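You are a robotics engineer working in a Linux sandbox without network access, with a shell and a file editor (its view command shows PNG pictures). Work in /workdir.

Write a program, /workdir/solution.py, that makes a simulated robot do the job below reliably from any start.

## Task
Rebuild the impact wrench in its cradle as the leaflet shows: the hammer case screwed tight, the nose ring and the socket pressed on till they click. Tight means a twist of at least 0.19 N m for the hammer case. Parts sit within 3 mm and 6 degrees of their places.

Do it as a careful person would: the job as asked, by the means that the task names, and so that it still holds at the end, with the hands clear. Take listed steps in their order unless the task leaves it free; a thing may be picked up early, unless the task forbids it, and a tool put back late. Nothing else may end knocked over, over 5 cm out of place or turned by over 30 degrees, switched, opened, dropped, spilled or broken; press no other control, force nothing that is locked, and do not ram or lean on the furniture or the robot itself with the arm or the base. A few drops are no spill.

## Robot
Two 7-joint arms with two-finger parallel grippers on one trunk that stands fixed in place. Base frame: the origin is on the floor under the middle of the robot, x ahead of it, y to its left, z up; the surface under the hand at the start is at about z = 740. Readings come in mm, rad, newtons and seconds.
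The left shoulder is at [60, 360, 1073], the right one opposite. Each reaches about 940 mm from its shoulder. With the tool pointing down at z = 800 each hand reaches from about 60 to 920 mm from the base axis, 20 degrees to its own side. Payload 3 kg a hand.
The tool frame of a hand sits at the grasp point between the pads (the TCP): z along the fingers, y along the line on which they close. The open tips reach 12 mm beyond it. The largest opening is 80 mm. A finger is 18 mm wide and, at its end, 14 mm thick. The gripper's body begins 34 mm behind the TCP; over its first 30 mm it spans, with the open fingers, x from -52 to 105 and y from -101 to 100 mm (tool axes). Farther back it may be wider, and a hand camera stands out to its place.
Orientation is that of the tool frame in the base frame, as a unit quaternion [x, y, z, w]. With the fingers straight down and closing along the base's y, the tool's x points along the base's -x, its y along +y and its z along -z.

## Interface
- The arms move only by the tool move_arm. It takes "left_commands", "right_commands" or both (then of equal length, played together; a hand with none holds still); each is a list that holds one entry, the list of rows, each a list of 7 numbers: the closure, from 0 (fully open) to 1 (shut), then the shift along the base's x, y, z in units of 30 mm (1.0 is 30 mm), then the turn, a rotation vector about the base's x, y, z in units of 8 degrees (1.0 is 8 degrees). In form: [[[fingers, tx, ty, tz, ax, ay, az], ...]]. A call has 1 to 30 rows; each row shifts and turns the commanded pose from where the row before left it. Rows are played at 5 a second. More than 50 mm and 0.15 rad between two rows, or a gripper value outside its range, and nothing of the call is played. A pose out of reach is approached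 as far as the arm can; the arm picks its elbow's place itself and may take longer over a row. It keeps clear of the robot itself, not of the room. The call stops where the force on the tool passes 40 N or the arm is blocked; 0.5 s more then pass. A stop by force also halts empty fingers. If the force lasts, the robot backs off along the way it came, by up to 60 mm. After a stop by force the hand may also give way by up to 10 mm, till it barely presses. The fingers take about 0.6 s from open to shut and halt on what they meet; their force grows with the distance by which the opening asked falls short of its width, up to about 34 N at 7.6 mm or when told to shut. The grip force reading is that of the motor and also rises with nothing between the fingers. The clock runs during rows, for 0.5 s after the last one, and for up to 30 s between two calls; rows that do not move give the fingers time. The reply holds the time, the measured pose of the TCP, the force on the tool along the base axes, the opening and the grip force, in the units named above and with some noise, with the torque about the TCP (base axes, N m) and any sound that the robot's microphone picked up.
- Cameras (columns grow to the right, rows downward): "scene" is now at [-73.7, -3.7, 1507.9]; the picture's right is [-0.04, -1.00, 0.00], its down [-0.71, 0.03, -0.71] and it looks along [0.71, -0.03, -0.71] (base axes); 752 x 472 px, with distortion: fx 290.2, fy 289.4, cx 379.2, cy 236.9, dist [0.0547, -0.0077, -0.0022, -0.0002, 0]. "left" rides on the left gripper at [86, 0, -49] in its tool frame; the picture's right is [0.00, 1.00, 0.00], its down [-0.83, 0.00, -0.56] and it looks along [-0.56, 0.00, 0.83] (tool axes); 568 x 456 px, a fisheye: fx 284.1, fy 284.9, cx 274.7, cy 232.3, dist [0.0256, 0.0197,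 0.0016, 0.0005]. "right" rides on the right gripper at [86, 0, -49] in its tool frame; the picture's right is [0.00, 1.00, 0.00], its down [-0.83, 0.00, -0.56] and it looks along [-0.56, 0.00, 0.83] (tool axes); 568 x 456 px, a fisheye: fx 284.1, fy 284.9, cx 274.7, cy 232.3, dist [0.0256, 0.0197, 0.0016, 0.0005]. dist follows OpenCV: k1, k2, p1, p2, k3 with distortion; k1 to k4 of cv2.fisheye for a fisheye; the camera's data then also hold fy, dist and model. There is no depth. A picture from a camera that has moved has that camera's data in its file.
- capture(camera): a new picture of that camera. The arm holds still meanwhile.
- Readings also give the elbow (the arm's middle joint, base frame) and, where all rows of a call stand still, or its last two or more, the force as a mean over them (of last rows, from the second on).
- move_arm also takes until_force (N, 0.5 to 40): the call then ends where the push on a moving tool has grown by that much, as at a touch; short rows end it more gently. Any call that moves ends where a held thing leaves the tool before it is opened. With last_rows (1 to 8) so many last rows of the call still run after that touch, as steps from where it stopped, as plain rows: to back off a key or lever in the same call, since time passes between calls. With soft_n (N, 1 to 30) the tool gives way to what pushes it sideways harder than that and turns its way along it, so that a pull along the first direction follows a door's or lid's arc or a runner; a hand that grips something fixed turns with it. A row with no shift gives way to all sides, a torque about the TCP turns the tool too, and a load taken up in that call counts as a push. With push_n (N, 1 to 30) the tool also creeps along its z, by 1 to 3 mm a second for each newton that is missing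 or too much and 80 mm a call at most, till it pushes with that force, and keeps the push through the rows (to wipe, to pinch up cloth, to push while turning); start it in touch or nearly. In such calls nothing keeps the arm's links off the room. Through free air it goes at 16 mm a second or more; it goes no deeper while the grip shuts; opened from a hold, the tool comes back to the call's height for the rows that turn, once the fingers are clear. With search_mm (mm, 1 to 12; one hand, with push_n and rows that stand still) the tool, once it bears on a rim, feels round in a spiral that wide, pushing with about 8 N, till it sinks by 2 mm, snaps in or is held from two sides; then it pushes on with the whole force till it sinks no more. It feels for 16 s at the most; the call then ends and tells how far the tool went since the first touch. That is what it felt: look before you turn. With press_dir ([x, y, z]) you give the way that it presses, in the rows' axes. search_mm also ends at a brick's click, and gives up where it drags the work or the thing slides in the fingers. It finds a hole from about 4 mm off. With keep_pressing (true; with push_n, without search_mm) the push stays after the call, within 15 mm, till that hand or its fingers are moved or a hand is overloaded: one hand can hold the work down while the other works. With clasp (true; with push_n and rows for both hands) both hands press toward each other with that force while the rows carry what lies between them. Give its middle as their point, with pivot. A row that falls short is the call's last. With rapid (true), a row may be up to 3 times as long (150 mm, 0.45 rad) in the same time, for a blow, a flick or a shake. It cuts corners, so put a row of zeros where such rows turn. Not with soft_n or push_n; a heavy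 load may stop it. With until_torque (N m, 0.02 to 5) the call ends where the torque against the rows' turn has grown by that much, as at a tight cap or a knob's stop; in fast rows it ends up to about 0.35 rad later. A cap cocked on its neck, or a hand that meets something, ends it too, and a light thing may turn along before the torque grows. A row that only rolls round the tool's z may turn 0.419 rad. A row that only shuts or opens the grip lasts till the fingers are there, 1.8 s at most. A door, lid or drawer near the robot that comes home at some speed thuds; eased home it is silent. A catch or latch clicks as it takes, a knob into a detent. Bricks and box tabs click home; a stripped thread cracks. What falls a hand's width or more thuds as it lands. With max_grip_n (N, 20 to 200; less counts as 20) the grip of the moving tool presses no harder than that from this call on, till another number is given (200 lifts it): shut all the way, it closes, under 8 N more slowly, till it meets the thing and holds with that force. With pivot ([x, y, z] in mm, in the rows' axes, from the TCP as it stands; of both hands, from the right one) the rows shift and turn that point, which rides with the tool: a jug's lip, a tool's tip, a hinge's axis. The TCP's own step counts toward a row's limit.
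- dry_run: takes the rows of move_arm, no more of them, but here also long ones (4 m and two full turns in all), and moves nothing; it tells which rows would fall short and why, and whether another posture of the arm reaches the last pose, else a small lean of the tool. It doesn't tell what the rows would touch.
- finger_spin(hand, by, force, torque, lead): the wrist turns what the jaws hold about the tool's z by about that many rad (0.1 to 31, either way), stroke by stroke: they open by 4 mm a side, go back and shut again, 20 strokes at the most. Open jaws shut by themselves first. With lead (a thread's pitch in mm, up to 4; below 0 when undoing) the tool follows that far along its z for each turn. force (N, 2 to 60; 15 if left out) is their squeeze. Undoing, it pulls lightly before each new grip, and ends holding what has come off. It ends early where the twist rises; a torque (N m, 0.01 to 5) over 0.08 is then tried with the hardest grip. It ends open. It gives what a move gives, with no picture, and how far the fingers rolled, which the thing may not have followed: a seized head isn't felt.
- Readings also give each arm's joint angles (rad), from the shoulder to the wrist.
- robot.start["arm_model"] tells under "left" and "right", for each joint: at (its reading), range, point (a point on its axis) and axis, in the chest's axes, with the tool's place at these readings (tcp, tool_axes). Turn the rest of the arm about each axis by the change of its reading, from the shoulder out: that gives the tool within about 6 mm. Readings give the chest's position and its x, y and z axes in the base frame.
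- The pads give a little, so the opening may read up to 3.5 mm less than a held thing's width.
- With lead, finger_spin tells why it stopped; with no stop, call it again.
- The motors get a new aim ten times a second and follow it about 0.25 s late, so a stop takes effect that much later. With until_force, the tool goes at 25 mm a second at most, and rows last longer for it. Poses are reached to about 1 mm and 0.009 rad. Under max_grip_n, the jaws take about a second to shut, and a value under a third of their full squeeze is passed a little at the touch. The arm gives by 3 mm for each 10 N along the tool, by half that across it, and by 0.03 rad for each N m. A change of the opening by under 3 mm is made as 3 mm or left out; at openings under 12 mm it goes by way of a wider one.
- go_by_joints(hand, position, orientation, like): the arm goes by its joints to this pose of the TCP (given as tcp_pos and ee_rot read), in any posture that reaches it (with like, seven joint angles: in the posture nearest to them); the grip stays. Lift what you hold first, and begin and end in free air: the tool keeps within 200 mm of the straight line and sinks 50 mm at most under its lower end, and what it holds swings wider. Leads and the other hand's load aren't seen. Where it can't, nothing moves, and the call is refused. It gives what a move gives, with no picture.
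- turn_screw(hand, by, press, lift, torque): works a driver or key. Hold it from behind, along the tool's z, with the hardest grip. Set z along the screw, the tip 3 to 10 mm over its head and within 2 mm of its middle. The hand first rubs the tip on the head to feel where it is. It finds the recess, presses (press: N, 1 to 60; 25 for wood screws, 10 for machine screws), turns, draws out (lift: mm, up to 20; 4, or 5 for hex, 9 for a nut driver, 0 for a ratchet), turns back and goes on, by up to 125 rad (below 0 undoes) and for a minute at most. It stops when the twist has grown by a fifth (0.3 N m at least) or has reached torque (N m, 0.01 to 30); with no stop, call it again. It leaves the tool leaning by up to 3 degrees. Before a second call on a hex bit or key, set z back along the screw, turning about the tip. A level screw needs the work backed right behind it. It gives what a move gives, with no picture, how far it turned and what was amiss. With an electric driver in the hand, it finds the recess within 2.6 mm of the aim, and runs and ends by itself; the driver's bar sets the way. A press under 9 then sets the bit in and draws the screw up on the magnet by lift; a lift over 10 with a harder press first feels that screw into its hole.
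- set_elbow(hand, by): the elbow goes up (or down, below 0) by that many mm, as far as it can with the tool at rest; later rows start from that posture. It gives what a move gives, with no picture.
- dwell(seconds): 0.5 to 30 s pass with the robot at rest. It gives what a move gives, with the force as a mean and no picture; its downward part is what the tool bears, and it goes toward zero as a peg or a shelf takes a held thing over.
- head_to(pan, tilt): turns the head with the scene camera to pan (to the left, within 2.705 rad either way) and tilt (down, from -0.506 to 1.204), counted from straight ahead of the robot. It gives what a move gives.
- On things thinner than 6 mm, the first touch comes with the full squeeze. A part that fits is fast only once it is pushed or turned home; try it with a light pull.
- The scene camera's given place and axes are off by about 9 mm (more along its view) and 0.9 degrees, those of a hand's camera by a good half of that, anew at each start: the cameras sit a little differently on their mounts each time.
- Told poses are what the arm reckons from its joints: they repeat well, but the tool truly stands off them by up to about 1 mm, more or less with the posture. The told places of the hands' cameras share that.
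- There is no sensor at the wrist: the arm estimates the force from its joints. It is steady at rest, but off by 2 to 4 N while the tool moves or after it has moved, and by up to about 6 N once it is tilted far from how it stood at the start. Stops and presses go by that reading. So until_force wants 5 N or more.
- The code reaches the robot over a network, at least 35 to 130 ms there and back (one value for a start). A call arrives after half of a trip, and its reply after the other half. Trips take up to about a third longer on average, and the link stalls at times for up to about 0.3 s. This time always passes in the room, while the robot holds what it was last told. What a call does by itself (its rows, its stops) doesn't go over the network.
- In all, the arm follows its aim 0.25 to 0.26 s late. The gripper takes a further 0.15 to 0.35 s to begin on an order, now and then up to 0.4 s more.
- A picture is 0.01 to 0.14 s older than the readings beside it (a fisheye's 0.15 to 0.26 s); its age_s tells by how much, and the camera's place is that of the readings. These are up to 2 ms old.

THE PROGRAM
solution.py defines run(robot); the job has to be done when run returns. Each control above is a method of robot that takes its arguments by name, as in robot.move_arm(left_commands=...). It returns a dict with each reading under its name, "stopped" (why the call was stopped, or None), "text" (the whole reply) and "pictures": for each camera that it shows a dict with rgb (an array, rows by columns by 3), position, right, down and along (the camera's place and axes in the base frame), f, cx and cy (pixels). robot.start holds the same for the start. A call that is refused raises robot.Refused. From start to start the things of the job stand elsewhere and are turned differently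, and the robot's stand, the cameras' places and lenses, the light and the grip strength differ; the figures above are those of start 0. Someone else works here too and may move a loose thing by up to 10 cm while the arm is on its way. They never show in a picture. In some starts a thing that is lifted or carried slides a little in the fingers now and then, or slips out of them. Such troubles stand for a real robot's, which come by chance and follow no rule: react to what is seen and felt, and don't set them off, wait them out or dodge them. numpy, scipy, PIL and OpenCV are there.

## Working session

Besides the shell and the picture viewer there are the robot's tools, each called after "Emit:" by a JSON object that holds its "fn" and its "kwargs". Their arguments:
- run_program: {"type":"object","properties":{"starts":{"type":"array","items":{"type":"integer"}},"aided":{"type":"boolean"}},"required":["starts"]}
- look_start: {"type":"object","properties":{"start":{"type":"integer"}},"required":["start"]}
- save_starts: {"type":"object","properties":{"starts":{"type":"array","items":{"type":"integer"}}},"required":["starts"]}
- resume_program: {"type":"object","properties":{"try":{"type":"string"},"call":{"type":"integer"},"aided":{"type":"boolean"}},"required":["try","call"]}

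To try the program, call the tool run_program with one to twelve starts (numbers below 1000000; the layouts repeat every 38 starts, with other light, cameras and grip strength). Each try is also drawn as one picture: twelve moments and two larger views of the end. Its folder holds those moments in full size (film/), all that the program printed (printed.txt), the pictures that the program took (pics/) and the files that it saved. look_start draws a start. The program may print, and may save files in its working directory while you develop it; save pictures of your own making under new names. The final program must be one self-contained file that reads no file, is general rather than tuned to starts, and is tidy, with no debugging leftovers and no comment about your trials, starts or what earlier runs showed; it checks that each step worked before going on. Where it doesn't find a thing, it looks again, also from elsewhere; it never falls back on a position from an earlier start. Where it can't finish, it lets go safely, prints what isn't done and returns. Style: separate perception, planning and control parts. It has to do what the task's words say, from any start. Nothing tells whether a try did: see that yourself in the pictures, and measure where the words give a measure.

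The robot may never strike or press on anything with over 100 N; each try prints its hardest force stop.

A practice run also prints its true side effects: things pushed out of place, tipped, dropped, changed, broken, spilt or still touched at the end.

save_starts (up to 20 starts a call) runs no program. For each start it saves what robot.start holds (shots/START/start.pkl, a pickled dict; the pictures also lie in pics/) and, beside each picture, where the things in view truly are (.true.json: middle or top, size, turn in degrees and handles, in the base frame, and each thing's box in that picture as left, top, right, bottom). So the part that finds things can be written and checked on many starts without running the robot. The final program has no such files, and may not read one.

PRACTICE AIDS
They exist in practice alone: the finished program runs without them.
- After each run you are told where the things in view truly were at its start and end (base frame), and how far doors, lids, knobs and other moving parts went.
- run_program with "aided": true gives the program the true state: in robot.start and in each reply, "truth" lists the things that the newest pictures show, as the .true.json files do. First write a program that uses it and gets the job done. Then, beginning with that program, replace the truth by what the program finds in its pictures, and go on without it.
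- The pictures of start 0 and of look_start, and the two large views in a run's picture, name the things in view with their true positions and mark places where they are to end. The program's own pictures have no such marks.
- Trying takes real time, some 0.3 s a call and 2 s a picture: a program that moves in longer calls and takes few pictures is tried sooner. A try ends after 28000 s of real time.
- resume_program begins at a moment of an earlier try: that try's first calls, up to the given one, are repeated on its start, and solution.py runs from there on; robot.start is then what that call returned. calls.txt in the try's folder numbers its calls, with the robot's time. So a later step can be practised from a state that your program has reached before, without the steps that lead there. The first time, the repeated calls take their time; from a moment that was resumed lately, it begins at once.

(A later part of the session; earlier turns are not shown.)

```bash
cd /workdir && sed -n 1,620p solution.py
```

```text
"""Rebuilds the impact wrench in its cradle, step by step as its leaflet shows."""

from collections import Counter
from contextlib import suppress
from dataclasses import dataclass
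from functools import cached_property, lru_cache
from itertools import combinations, product

import cv2
import numpy as np
from numpy.lib.stride_tricks import sliding_window_view
from scipy.optimize import least_squares
from scipy.spatial.distance import cdist
from scipy.spatial.transform import Rotation


# ======================================================================
# Geometry
# ======================================================================

UP = np.array([0.0, 0.0, 1.0])


def unit(v):
    v = np.asarray(v, float)
    return v / (np.linalg.norm(v, axis=-1, keepdims=True) + 1e-12)


def turn(axis, degrees):
    """Rotation matrix about an axis."""
    return Rotation.from_rotvec(unit(axis) * np.radians(degrees)).as_matrix()


def swing(a, b):
    """The shortest rotation that takes direction a to direction b."""
    axis = np.cross(a, b)
    if np.linalg.norm(axis) < 1e-9:
        axis = np.cross(a, [0.3, 0.9, 0.1])
    return turn(axis, angle_between(a, b))


def angle_between(a, b):
    return float(np.degrees(np.arccos(np.clip(unit(a) @ unit(b), -1, 1))))


def heading(v):
    return float(np.degrees(np.arctan2(v[1], v[0])))


def level(degrees):
    """The level direction with this heading."""
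    return np.array([np.cos(np.radians(degrees)), np.sin(np.radians(degrees)), 0.0])


def wrap(degrees, period=360.0):
    return (degrees + period / 2) % period - period / 2


class Pose:
    """A rigid placement: rotation matrix R and position p (mm)."""

    def __init__(self, R=None, p=(0, 0, 0)):
        self.R = np.eye(3) if R is None else np.asarray(R, float)
        self.p = np.array(p, float)

    def __matmul__(self, other):
        return Pose(self.R @ other.R, self.R @ other.p + self.p)

    def __call__(self, points):
        return np.asarray(points, float) @ self.R.T + self.p

    def inv(self):
        return Pose(self.R.T, -self.R.T @ self.p)

    def local(self, points):
        return (np.asarray(points, float) - self.p) @ self.R

    def shifted(self, by):
        return Pose(self.R, self.p + by)

    def turned(self, R, about):
        return Pose(R @ self.R, R @ (self.p - about) + about)

    @property
    def axis(self):
        return self.R[:, 2]

    @property
    def tilt(self):
        return angle_between(self.axis, UP)

    @property
    def yaw(self):
        """The turn about the own axis, as it would be with the axis set upright."""
        return heading((swing(self.axis, UP) @ self.R)[:, 0])


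class Shape:
    """A body made of tubes and boxes, with the edges that show in a picture.

    tubes: (inner radius, outer radius, bottom, top[, x, y]); boxes: (middle, half sizes);
    rims: circles (radius, height[, x, y]); walls: (radius, from, radius, to[, x, y]), the
    outline of a round side; lines: further straight edges; period: the turn about z (degrees)
    after which it looks the same, 0 if it is round; clarity: how well its edges show, less than 1
    if it mirrors its surroundings.
    """

    def __init__(self, tubes=(), boxes=(), rims=(), walls=(), lines=(), box_edges=True, period=0, clarity=1.0):
        def padded(rows, n):
            return np.array([list(r) + [0] * (n - len(r)) for r in rows], float).reshape(-1, n)

        self.tubes, self.rims, self.walls = padded(tubes, 6), padded(rims, 4), padded(walls, 6)
        self.boxes = np.array(boxes, float).reshape(-1, 2, 3)
        self.lines = [np.array(line, float) for line in lines]
        for middle, half in self.boxes if box_edges else ():
            for k, a, b in product(range(3), (-1, 1), (-1, 1)):
                ends = np.roll([[-1, a, b], [1, a, b]], k, axis=1)
                self.lines.append(middle + half * ends)
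        self.period, self.clarity = period, clarity
        self._edges = {}

    def edges(self, step):
        """Points and tangents along all fixed edges, about step mm apart."""
        if step not in self._edges:
            points, tangents = [np.zeros((0, 3))], [np.zeros((0, 3))]
            for r, z, x, y in self.rims:
                n = max(8, int(2 * np.pi * r / step))
                a = (np.arange(n) + 0.5) * 2 * np.pi / n
                points.append(np.c_[x + r * np.cos(a), y + r * np.sin(a), np.full(n, z)])
                tangents.append(np.c_[-np.sin(a), np.cos(a), np.zeros(n)])
            for a, b in self.lines:
                n = max(1, int(np.linalg.norm(b - a) / step))
                points.append(a + (b - a) * ((np.arange(n) + 1) / (n + 1))[:, None])
                tangents.append(np.tile(unit(b - a), (n, 1)))
            self._edges[step] = np.vstack(points), np.vstack(tangents)
        return self._edges[step]

    def outline(self, eye, step):
        """The edge points and tangents that are seen from eye (in the shape's own frame)."""
        points, tangents = ([e] for e in self.edges(step))
        for r0, z0, r1, z1, x, y in self.walls:
            away = np.hypot(eye[0] - x, eye[1] - y)
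            cosine = (r0 + (r1 - r0) * (eye[2] - z0) / (z1 - z0)) / max(away, 1e-6)
            if abs(cosine) > 0.9:
                continue
            n = max(1, int((z1 - z0) / step))
            for side in (-1, 1):
                a = np.arctan2(eye[1] - y, eye[0] - x) + side * np.arccos(cosine)
                low = np.array([x + r0 * np.cos(a), y + r0 * np.sin(a), z0])
                high = np.array([x + r1 * np.cos(a), y + r1 * np.sin(a), z1])
                points.append(low + (high - low) * ((np.arange(n) + 0.5) / n)[:, None])
                tangents.append(np.tile(unit(high - low), (n, 1)))
        points, tangents = np.vstack(points), np.vstack(tangents)
        seen = ~self.hides(points, eye, -0.35)
        return points[seen], tangents[seen]

    def hides(self, points, eye, grow=0.0):
        """For each point: does the shape, grown by some mm, lie between it and the eye?"""
        ray = eye - points + 1e-7
        hidden = np.zeros(len(points), bool)
        if len(self.tubes):
            r_in, r_out, z0, z1, x, y = self.tubes.T[:, :, None]
            ta, tb = (z0 - grow - points[:, 2]) / ray[:, 2], (z1 + grow - points[:, 2]) / ray[:, 2]
            px, py = points[:, 0] - x, points[:, 1] - y
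            a = ray[:, 0] ** 2 + ray[:, 1] ** 2
            nearest = -(px * ray[:, 0] + py * ray[:, 1]) / a
            miss = px * px + py * py - nearest * nearest * a
            outer = np.sqrt(np.maximum((r_out + grow) ** 2 - miss, 0) / a)
            inner = np.sqrt(np.maximum(np.where(r_in > 0, (r_in - grow) ** 2, 0) - miss, 0) / a)
            first = np.maximum(np.maximum(np.minimum(ta, tb), nearest - outer), 0)
            last = np.minimum(np.minimum(np.maximum(ta, tb), nearest + outer), 1)
            in_wall = (first < nearest - inner) | (last > nearest + inner)
            hidden |= ((last > first) & in_wall).any(0)
        if len(self.boxes):
            middle, half = self.boxes[:, :1], self.boxes[:, 1:] + grow
            ta, tb = (middle - half - points) / ray, (middle + half - points) / ray
            first = np.maximum(np.minimum(ta, tb).max(-1), 0)
            hidden |= (np.minimum(np.maximum(ta, tb).min(-1), 1) > first).any(0)
        return hidden

    def distance(self, points):
        """How far each point is outside the shape (below 0: inside)."""
        best = np.full(len(points), np.inf)
        if len(self.tubes):
            r_in, r_out, z0, z1, x, y = self.tubes.T[:, :, None]
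            r = np.hypot(points[:, 0] - x, points[:, 1] - y)
            a = np.maximum(r - r_out, np.where(r_in > 0, r_in - r, -np.inf))
            b = np.maximum(points[:, 2] - z1, z0 - points[:, 2])
            outside = np.hypot(np.maximum(a, 0), np.maximum(b, 0))
            best = (outside + np.minimum(np.maximum(a, b), 0)).min(0)
        if len(self.boxes):
            q = np.abs(points - self.boxes[:, :1]) - self.boxes[:, 1:]
            outside = np.linalg.norm(np.maximum(q, 0), axis=-1)
            best = np.minimum(best, (outside + np.minimum(q.max(-1), 0)).min(0))
        return best

    def surface(self, step):
        """Points all over the shape, step mm apart at most."""
        def span(low, high):
            return np.linspace(low, high, 2 + int((high - low) / step))

        points = []
        for r_in, r_out, z0, z1, x, y in self.tubes:
            for r, z in [(r_out, z) for z in span(z0, z1)] + list(product(span(r_in, r_out)[:-1], (z0, z1))):
                a = np.linspace(0, 2 * np.pi, 6 + int(2 * np.pi * r / step), endpoint=False)
                points.append(np.c_[x + r * np.cos(a), y + r * np.sin(a), np.full(len(a), z)])
        for middle, half in self.boxes:
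            for k in range(3):
                sides = [(-h, h) if i == k else span(-h, h) for i, h in enumerate(half)]
                points.append(middle + np.stack(np.meshgrid(*sides), -1).reshape(-1, 3))
        return np.unique(np.vstack(points).round(3), axis=0)

    @cached_property
    def skin(self):
        return self.surface(4.0)

    @cached_property
    def coarse_skin(self):
        return self.surface(12.0)

    @cached_property
    def fine_skin(self):
        return self.surface(1.9)

    @cached_property
    def height(self):
        return float(self.skin[:, 2].max())

    @cached_property
    def middle(self):
        return (self.skin[:, 2].min() + self.height) / 2 * UP

    @cached_property
    def radius(self):
        return float(np.linalg.norm(self.skin - self.middle, axis=1).max())


# ======================================================================
# Models (mm and degrees; a part's z runs up its axis from its underside)
# ======================================================================

SIDES = {"left": 1, "right": -1}
TABLE = 740.0
WALL_FROM_BORE = 610.0
BOARD_THICKNESS = 9.0
FINGERTIP = 12.0
NOMINAL_MOUNT = Pose(np.array([[0, 1, 0], unit([-0.8265, 0, -0.563]), unit([-0.563, 0, 0.8265])]).T, (86, 0, -48.8))

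# The gripper's body, the box at its back, the camera and the wrist, in the tool's frame.
PALM = Shape(boxes=[((0, 0, -53), (20, 102, 17)), ((0, 0, -92), (31, 102, 22)), ((-40, 0, -65), (12, 17, 19)),
                    ((92, 0, -68), (19, 19, 19)), ((52, 0, -88), (22, 8, 12))],
             tubes=[(0, 46, -270, -110)], box_edges=False)


@lru_cache(maxsize=256)
def fingers(opening):
    """The two fingers in the tool's frame."""
    boxes = []
    for side in (-1, 1):
        boxes += [((0, side * (opening / 2 + 7), FINGERTIP - 9.5), (9, 7, 9.5)),
                  ((0, side * (opening / 2 + 14), -11), (10, 7, 4)),
                  ((0, side * (opening / 2 + 17), -25), (10.5, 10, 10))]
    return Shape(boxes=boxes, box_edges=False)


def board(pegs):
    """A parts board with its pegs (radius, top, x, y)."""
    corners = [(x, y, BOARD_THICKNESS) for x, y in ((125, 105), (-125, 105), (-125, -105), (125, -105))]
    return Shape(tubes=[(0, r, BOARD_THICKNESS, top, x, y) for r, top, x, y in pegs],
                 boxes=[((0, 0, BOARD_THICKNESS / 2), (125, 105, BOARD_THICKNESS / 2))],
                 lines=zip(corners, corners[1:] + corners[:1]), box_edges=False)


BOARDS = {"left": board([(13, 17, 5, 60), (4.5, 22, 5, 60), (15, 18, 5, -2), (11, 18, -70, -12)]
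                        + [(r, top, *p) for r, top in ((4.5, 13.5), (2, 20)) for p in ((76, 68), (86, 31), (76, -8))]),
          "right": board([(5.5, 17, -3, -63), (9, 17, -70, 5), (11, 16.5, -3, 3), (7.5, 22, -3, 3),
                          (11, 16.5, -70, 65), (5, 22, -70, 65)])}

# The housing and its cradle have their origin in the middle of the bore's rim, x along the handle.
HOUSING = Shape(tubes=[(25.4, 27.5, -9, 0), (23.7, 30.6, -56, -9), (31.2, 40.1, -66, -42)],
                boxes=[((43.5, 0, -2), (10.5, 17, 43))],
                rims=[(25.5, 0.2), (27.5, -0.5), (27.6, -8.5), (30.4, -9), (40.1, -42)],
                walls=[(27.6, -8, 27.6, -1), (30.8, -42, 30.8, -9)], box_edges=False)
HANDLE = Shape(boxes=[((66, 0, -15), (12, 17, 50)), ((105, 0, -30), (28, 22, 36)), ((150, 0, -10), (24, 32, 56)),
                      ((150, 0, -45), (22, 55, 22))], box_edges=False)
BASE_PLATE = Shape(boxes=[((75, 0, -68.1), (125, 80, 6.1))],
                   lines=[((-40, y, -62.3), (190, y, -62.3)) for y in (-79.7, 79.7)], box_edges=False)
RIM_HEIGHT = 74.2
RED_FROM_BORE = 58.0

# The leaflet's stand has its origin on its foot line and x pointing up its face.
LEAFLET_WIDTH, LEAFLET_SLOPE = 420, 60.0
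LEAFLET = Shape(boxes=[((150, 0, 0), (150, LEAFLET_WIDTH / 2 + 15, 0.1))], box_edges=False)

PINS = [12.1 * level(a)[:2] for a in (0, 120, 240)]


def dog_edges(side):
    """The edges of one of the hammer's two wedge-shaped dogs."""
    corners = [side * np.array(c) for c in ((14, -3.6), (22.2, -6.6), (23, 0), (22.2, 6.6), (14, 3.6))]
    top = [((*a, 29), (*b, 29)) for a, b in zip(corners, corners[1:] + corners[:1])]
    return top + [((*c, 22), (*c, 29)) for c in corners if c[1]]


@dataclass(frozen=True, eq=False)
class Part:
    """A kind of part.

    tone: its colour, or colours, against the table's (see tones); waist: width, bottom and top of the round
    stretch that the fingers take; holds: heights of the TCP on its axis; seat: the height of its
    underside over the housing's rim when home; fall: how far above that it may be let go;
    mate: the part that centres it; yaw: its turn in the housing, if that matters; rests: the tilts
    at which it may be put down (upright, leaning so that it rights itself, lying); two_way: whether
    either end may be up; squeeze: how far under its width the fingers are told to shut; play: how
    far it may shift sideways at its home.
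    """
    name: str
    shape: Shape
    tone: tuple
    waist: tuple
    holds: tuple
    seat: float
    fall: float = 6.0
    mate: str = None
    yaw: float = None
    rests: tuple = (0,)
    two_way: bool = False
    squeeze: float = 80.0
    play: float = 0.5

    def tone_gap(self, seen, spread, shade=0.0):
        """How far (in spreads) some tones are from the part's, which shade may darken by so much."""
        off = seen[..., None, :] - np.atleast_2d(self.tone)
        off[..., 0] -= np.clip(off[..., 0], -shade, 0)
        return np.linalg.norm(off / spread, axis=-1).min(-1)

    @property
    def lying_tilts(self):
        return [tilt for tilt in self.rests if tilt > 45]


STATOR = Part("stator", Shape(
    tubes=[(19.4, 22.9, 0, 32), (13.2, 19.5, 2, 29)], rims=[(22.8, 0.3), (22.8, 31.7), (19.4, 31.9)],
    walls=[(22.85, 0, 22.85, 32)]),
    tone=(-0.95, 0.13, -0.02), waist=(45.8, 0, 32), holds=(35,), seat=-42.5, fall=26, rests=(0, 25, 90), two_way=True)
ROTOR = Part("rotor", Shape(
    tubes=[(0, 3.5, 0, 8.5), (0, 12.4, 8.5, 35), (0, 4.9, 35, 64)],
    rims=[(12.2, 8.7), (12.45, 31), (12.4, 35), (5.2, 35), (4.75, 63.8), (3.4, 0)],
    walls=[(12.3, 8.5, 12.4, 35), (4.95, 35, 4.8, 64), (3.5, 0, 3.5, 8)], clarity=0.85),
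    tone=((-0.8, 0.25, 0.06), (-1.2, -0.2, -0.03)), waist=(9.8, 35, 64), holds=(61, 58), seat=-47.5, fall=9,
    rests=(90,))
PLATE = Part("bearing plate", Shape(
    tubes=[(5.4, 24.2, 0, 11.4), (5.4, 23.7, 11, 12)], rims=[(24.2, 0), (23.7, 11.9), (9.45, 12), (5.4, 11.9)],
    walls=[(24.2, 0, 24.2, 11)]),
    tone=(0.3, -0.3, -0.03), waist=(48.4, 0, 11.5), holds=(16,), seat=-10.5, fall=9.5, mate="rotor")
CARRIER = Part("planet carrier", Shape(
    tubes=[(5.6, 19, 0, 4)] + [(0, 1.95, 4, 18.5, *p) for p in PINS],
    rims=[(18.95, 0.3), (19, 3.9), (5.6, 4), (5.5, 0.3)] + [(1.7, 18.3, *p) for p in PINS],
    walls=[(1.95, 4, 1.95, 18, *p) for p in PINS], period=120),
    tone=(-1.2, -0.25, -0.05), waist=(38, 0, 4), holds=(10,), seat=1.8, mate="rotor", yaw=0)
PLANET = Part("planet gear", Shape(
    tubes=[(2.35, 6.8, 0, 9)], rims=[(7.1, 0), (7, 9)] + [(2.1, 9)] * 3, walls=[(7.3, 0, 7.3, 9)]),
    tone=(-0.3, 0.85, 0.3), waist=(14.4, 0, 9), holds=(12.5,), seat=6.3, fall=11, mate="planet carrier",
    rests=(0, 25, 90), two_way=True, play=1.5)
RING_GEAR = Part("ring gear", Shape(
    tubes=[(19.9, 24.3, 0, 14)], rims=[(24.25, 0.2), (24.3, 13.8), (19.9, 13.9), (20, 0.3)],
    walls=[(24.25, 0, 24.25, 14)]),
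    tone=(-0.38, -0.05, -0.02), waist=(48.6, 0, 14), holds=(14,), seat=1.8, mate="planet carrier", two_way=True)
CAM_SHAFT = Part("cam shaft", Shape(
    tubes=[(0, 18.5, 0, 5.5), (0, 5.9, 5, 42), (0, 2.9, 42, 49), (0, 2.4, 49, 50)],
    rims=[(18.5, 0), (18.5, 5.5), (5.85, 5.5), (5.75, 41.9), (2.4, 49.6)] + [(2.4, 5.5, *p) for p in PINS],
    walls=[(5.9, 5.5, 5.9, 42), (2.9, 42, 2.9, 49)], period=120, clarity=0.9),
    tone=(-0.25, -0.24, -0.03), waist=(11.8, 6, 42), holds=(31,), seat=16.2, fall=1.5, mate="planet carrier",
    rests=(0, 30, 110))
SEAT = Part("spring seat", Shape(
    tubes=[(6.5, 15.9, 0, 3), (6.5, 8.7, 3, 8)], rims=[(15.8, 0.3), (15.85, 2.9), (8.8, 3.3), (8.5, 7.7), (6.5, 7.8)],
    walls=[(8.7, 3, 8.7, 8)]),
    tone=(0.0, 0.78, 0.3), waist=(31.8, 0, 3), holds=(7,), seat=21, fall=16, mate="cam shaft")
SPRING = Part("spring", Shape(
    tubes=[(10.1, 13.6, 1, 21)], rims=[(13.5, 1.2), (13.5, 20.8), (10.1, 20.9), (10, 1.5)],
    walls=[(13.9, 2, 13.9, 20)]),
    tone=(-0.5, -1.23, -0.1), waist=(27.6, 1, 21), holds=(16,), seat=24.2, mate="cam shaft", rests=(0, 25, 90),
    two_way=True)
HAMMER = Part("hammer", Shape(
    tubes=[(6.5, 23.3, 0, 22)], boxes=[((s * 18.3, 0, 25.5), (4.2, 4.5, 3.5)) for s in (-1, 1)],
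    rims=[(23.2, 0.3), (23.3, 22), (6.55, 22)], walls=[(23.25, 0, 23.25, 22)],
    lines=dog_edges(1) + dog_edges(-1), box_edges=False, period=180),
    tone=(-1.15, -0.26, -0.04), waist=(46.6, 0, 22), holds=(18,), seat=34.5, mate="cam shaft", yaw=90,
    rests=(0, 25, 90))
ANVIL = Part("anvil", Shape(
    tubes=[(0, 10.4, 0, 7), (0, 8.8, 7, 30.3)],
    boxes=[((0, s * 15.4, 3.5), (3.5, 5.5, 3.5)) for s in (-1, 1)] + [((0, 0, 36.6), (6.2, 6.2, 6.3))],
    rims=[(10.35, 0.3), (10.35, 7), (8.6, 30.3)], walls=[(8.9, 7, 8.9, 30), (10.35, 0, 10.35, 7)], period=180),
    tone=(-0.35, -0.05, 0.0), waist=(17.6, 7, 30), holds=(23,), seat=56.7, fall=3, mate="cam shaft", yaw=90,
    rests=(0, 96))
WASHER = Part("thrust washer", Shape(
    tubes=[(9.6, 14.9, 0.3, 3)], rims=[(14.8, 0.6), (14.85, 3), (9.6, 2.8)]),
    tone=(0.7, -0.2, 0.0), waist=(29.8, 0, 3), holds=(7,), seat=63.7, fall=14, mate="anvil", two_way=True)
CASE = Part("hammer case", Shape(
    tubes=[(28.1, 29.7, 0, 10), (25.2, 29.5, 10, 45), (25.2, 28.4, 45, 76), (10, 23.4, 76, 84), (10, 17.1, 84, 93.4)],
    rims=[(29.5, 0), (28.3, 76), (17.1, 93.2), (10, 93.4)],
    walls=[(29.95, 1, 29.9, 20), (29.75, 20, 29.4, 45), (29.4, 45, 28.5, 75), (17.1, 84, 17.1, 93)],
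    clarity=0.8),
    tone=(-0.36, -0.21, -0.03), waist=(58, 10, 76), holds=(79, 72), seat=-9, fall=10, rests=(0, 90))
NOSE_RING = Part("nose ring", Shape(
    tubes=[(17, 24.6, 1, 9.5), (18, 23, 0, 11)], rims=[(24.6, 1.2), (24.6, 9.3), (17, 9.5), (16.9, 1.2)],
    walls=[(24.85, 1, 24.85, 10)]),
    tone=(-1.03, -0.18, -0.02), waist=(49.4, 1, 10), holds=(12,), seat=75, fall=8, mate="hammer case", two_way=True,
    squeeze=3.0)
SOCKET = Part("socket", Shape(
    tubes=[(7, 13.4, 0, 15), (10, 13.4, 15, 38)], rims=[(13.25, 0.2), (13.25, 37.8)], walls=[(13.45, 0, 13.45, 38)]),
    tone=(-1.2, -0.25, -0.04), waist=(26.9, 0, 38), holds=(26,), seat=87, fall=9, mate="anvil", rests=(0, 90))

# The leaflet's order.
STEPS = [STATOR, ROTOR, PLATE, CARRIER, PLANET, PLANET, PLANET, RING_GEAR, CAM_SHAFT,
         SEAT, SPRING, HAMMER, ANVIL, WASHER, CASE, NOSE_RING, SOCKET]


# ======================================================================
# Perception: pictures and edge fitting
# ======================================================================

class View:
    """One picture of a hand's fisheye camera, with where the camera and the tool stood."""

    def __init__(self, picture, opening, mount):
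        self.rgb = picture["rgb"]
        self.focal = np.array([picture["f"], picture["fy"]])
        self.centre = np.array([picture["cx"], picture["cy"]])
        self.dist = np.array(picture["dist"], float)
        axes = np.array([picture["right"], picture["down"], picture["along"]]).T
        told = Pose(Rotation.from_matrix(axes).as_matrix(), picture["position"])
        self.tool = told @ NOMINAL_MOUNT.inv()
        self.opening, self.table_tone, self.misfit = opening, np.zeros(3), np.zeros(3)
        self.remount(mount)

    def remount(self, mount):
        self.camera = self.tool @ mount
        self.eye = self.camera.p

    def shift(self, by):
        self.tool, self.camera, self.eye = self.tool.shifted(by), self.camera.shifted(by), self.eye + by

    def _stretch(self, angle):
        a2, k = angle * angle, self.dist
        return 1 + a2 * (k[0] + a2 * (k[1] + a2 * (k[2] + a2 * k[3])))

    def project(self, points):
        q = self.camera.local(points)
        r = np.hypot(q[..., 0], q[..., 1]) + 1e-9
        angle = np.arctan2(r, q[..., 2])
        return q[..., :2] * (angle * self._stretch(angle) / r)[..., None] * self.focal + self.centre

    def rays(self, pixels):
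        """Unit directions in the camera's own axes."""
        m = (np.asarray(pixels, float) - self.centre) / self.focal
        r = np.linalg.norm(m, axis=-1) + 1e-12
        angle = r
        for _ in range(8):
            angle = r / self._stretch(angle)
        return np.concatenate([m * (np.sin(angle) / r)[..., None], np.cos(angle)[..., None]], -1)

    def framed(self, pixels, margin=6):
        """Which pixels lie in the picture, clear of its dark corners and of the gripper's body?"""
        height, width = self.rgb.shape[:2]
        u, v = pixels[..., 0], pixels[..., 1]
        body = height - 45 - 35 * ((u - self.centre[0]) / (width / 2)) ** 2
        return ((u > margin) & (u < width - margin) & (v > margin) & (v < body)
                & (np.linalg.norm(pixels - self.centre, axis=-1) < 305))

    def shows(self, points):
        """Which points are in the picture and not behind the fingers?"""
        covered = fingers(self.opening).hides(self.tool.local(points), self.tool.local(self.eye), 1.0)
        return self.framed(self.project(points)) & ~covered

    @cached_property
    def smooth(self):
        return cv2.GaussianBlur(self.rgb.astype(np.float32), (0, 0), 0.6)

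    def edge_offsets(self, pixels, normals, reach):
        """Along each normal, the way (pixels) to the likeliest edge and how clear it is (0 to 1)."""
        steps = np.arange(-np.ceil(reach) - 1, np.ceil(reach) + 1.1, 0.5)
        across = pixels[:, None] + steps[:, None] * normals[:, None]
        along = (normals[:, ::-1] * [1, -1])[:, None]
        profile = sum(sample(self.smooth, across + k * along, cv2.INTER_CUBIC) for k in (-1.3, 0, 1.3)) / 3
        slope = np.linalg.norm(profile[:, 2:] - profile[:, :-2], axis=-1) / np.sqrt(3)
        left, mid, right = slope[:, :-2], slope[:, 1:-1], slope[:, 2:]
        contrast = mid / (profile[:, 2:-2].mean(-1) + 25)
        clear = contrast ** 2 / (contrast ** 2 + 0.06 ** 2)
        rank = ((mid >= left) & (mid > right)) * clear * contrast ** 0.3 * np.exp(-(steps[2:-2] / reach) ** 2)
        at = np.arange(len(pixels)), rank.argmax(1)
        bend = np.minimum(left[at] + right[at] - 2 * mid[at], -1e-6)
        shift = np.clip((left[at] - right[at]) / (2 * bend), -0.5, 0.5)
        return steps[2:-2][at[1]] + 0.5 * shift, clear[at] * (rank[at] > 0)


def sample(image, pixels, how=cv2.INTER_LINEAR):
    """The image's values at a 2-D array of pixel places."""
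    pixels = np.asarray(pixels, np.float32)
    return cv2.remap(image, pixels[..., 0], pixels[..., 1], how, borderMode=cv2.BORDER_REPLICATE)


def disc(radius):
    """A round kernel."""
    a = np.arange(-int(radius), int(radius) + 1)
    return (np.hypot(a, a[:, None]) <= radius + 0.3).astype(np.uint8)


def screened(view, points, screens, grow=0.5):
    """Which points are hidden by one of the screens, solids given as (shape, pose)?"""
    hidden = np.zeros(len(points), bool)
    for shape, pose in screens:
        if shape is not PALM or np.linalg.norm(pose.p - view.tool.p) > 10:
            hidden |= shape.hides(pose.local(points), pose.local(view.eye), grow)
    return hidden


def visible_edges(view, shape, pose, step, screens=()):
    """Points, pixels and picture normals of the shape's edges that the view shows."""
    points, tangents = shape.outline(pose.local(view.eye), step)
    points, tangents = pose(points), tangents @ pose.R.T
    keep = view.shows(points) & (np.abs(np.sum(tangents * unit(points - view.eye), 1)) < 0.96)
    keep &= ~screened(view, points, screens)
    points, tangents = points[keep], tangents[keep]
    pixels = view.project(points)
    along = unit(view.project(points + 0.1 * tangents) - pixels)
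    return points, pixels, along[:, ::-1] * [1, -1]


def pixel_rates(view, points, pixels, normals):
    """How far each edge moves along its normal (pixels) for 1 mm along the base's axes."""
    moved = view.project(points + 0.1 * np.eye(3)[:, None])
    return np.sum((moved - pixels) * normals, -1).T / 0.1


@dataclass
class Fit:
    """A pose found in pictures; score is the share of the shape's edges that were seen there."""
    pose: Pose
    score: float


def fit_pose(views, shape, start, shift=(9, 9, 9), twist=(30, 30, 30), axes=np.eye(3), screens=(),
             reaches=(5, 4, 3, 2, 1.5, 1.5), step=1.5, expected=None):
    """Moves the shape from start until its edges lie on the pictures' edges.

    shift (mm) and twist (degrees) tell how far, along axes, it may be from the expected pose.
    """
    expected = expected or start
    middle = shape.middle
    frame = np.kron(np.eye(2), axes.T)
    prior = frame.T @ np.diag(1 / np.r_[shift, np.radians(twist)] ** 2) @ frame
    pose, score = start, 0.0
    for reach in reaches:
        about, rows, gaps, clear = pose(middle), [], [], []
        for view in views:
            points, pixels, normals = visible_edges(view, shape, pose, step, screens)
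            if len(points):
                gap, strength = view.edge_offsets(pixels, normals, reach)
                rates = pixel_rates(view, points, pixels, normals)
                rows.append(np.c_[rates, np.cross(points - about, rates)])
                gaps.append(gap)
                clear.append(strength)
        if not rows:
            return Fit(pose, 0.0)
        rows, gaps, clear = np.vstack(rows), np.concatenate(gaps), np.concatenate(clear)
        off = np.r_[about - expected(middle), Rotation.from_matrix(pose.R @ expected.R.T).as_rotvec()]
        move = np.zeros(6)
        for width in (0.6 * reach, 0.4 * reach, 0.3 * reach):
            weight = clear / (1 + ((gaps - rows @ move) / width) ** 2) ** 2
            weighted = rows.T * weight
            move = np.linalg.solve(weighted @ rows + prior, weighted @ gaps - prior @ off)
        pose = pose.turned(Rotation.from_rotvec(move[3:]).as_matrix(), about).shifted(move[:3])
        score = float(np.mean(clear * np.exp(-((gaps - rows @ move) / 0.9) ** 2)))
    return Fit(pose, score / shape.clarity)


# ======================================================================
# Perception: how the camera sits on the hand
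# ======================================================================

def reading_errors(views):
    """Splits the views' misfits with the tool's readings into a shift that turns with the tool, along as few
    of the camera's axes as will do, and a fixed one."""
    def split(slack, noise=0.2):
        scaled = rows * slack / noise
        normal = scaled.T @ scaled + np.eye(6)
        shares = np.linalg.solve(normal, scaled.T @ misfits / noise)
        return np.linalg.slogdet(normal)[1] - shares @ normal @ shares + 2 * np.sum(slack > 1), shares * slack

    rows = np.vstack([np.c_[view.tool.R @ NOMINAL_MOUNT.R, np.eye(3)] for view in views])
    misfits = np.concatenate([view.misfit for view in views])
    splits = [split(np.array([*turning, 0.7, 0.7, 0.7])) for turning in product((0.1, 3), repeat=3)]
    _, found = min(splits, key=lambda pair: pair[0])
    return NOMINAL_MOUNT.R @ found[:3], found[3:]


def top_view(view, box, height):
    """The picture laid flat on a level plane (1 pixel a mm) and where that is trustworthy."""
    x, y = np.meshgrid(np.arange(box[0], box[1]), np.arange(box[2], box[3]), indexing="ij")
    points = np.dstack([x, y, np.full(x.shape, height)]).astype(float)
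    pixels = view.project(points)
    slant = np.sum((points - view.eye) ** 2, -1) / abs(view.eye[2] - height)
    good = view.framed(pixels) & (pixels[..., 1] < view.centre[1] + 65) & (slant < 480)
    return sample(view.smooth, pixels), good


def match_bench(views, box, height, span, half=13):
    """Marks on the bench that two views share: rows of (view, view, ray, ray)."""
    flats, matches = [], []
    for view in views:
        flat, good = top_view(view, box, height)
        grey = np.log(flat.mean(-1) + 8)
        grey = cv2.GaussianBlur(grey, (0, 0), 1) - cv2.GaussianBlur(grey, (0, 0), 5)
        good = cv2.erode(good.astype(np.uint8), np.ones((2 * half + 9,) * 2, np.uint8))
        good[:half + span], good[-half - span:], good[:, :half + span], good[:, -half - span:] = 0, 0, 0, 0
        flats.append((grey, good))
    for i, (grey, good) in enumerate(flats):
        corners = cv2.goodFeaturesToTrack(np.clip(grey, -0.12, 0.12), 120, 0.02, 12, mask=good, blockSize=13)
        for c, r in [] if corners is None else corners[:, 0].astype(int):
```

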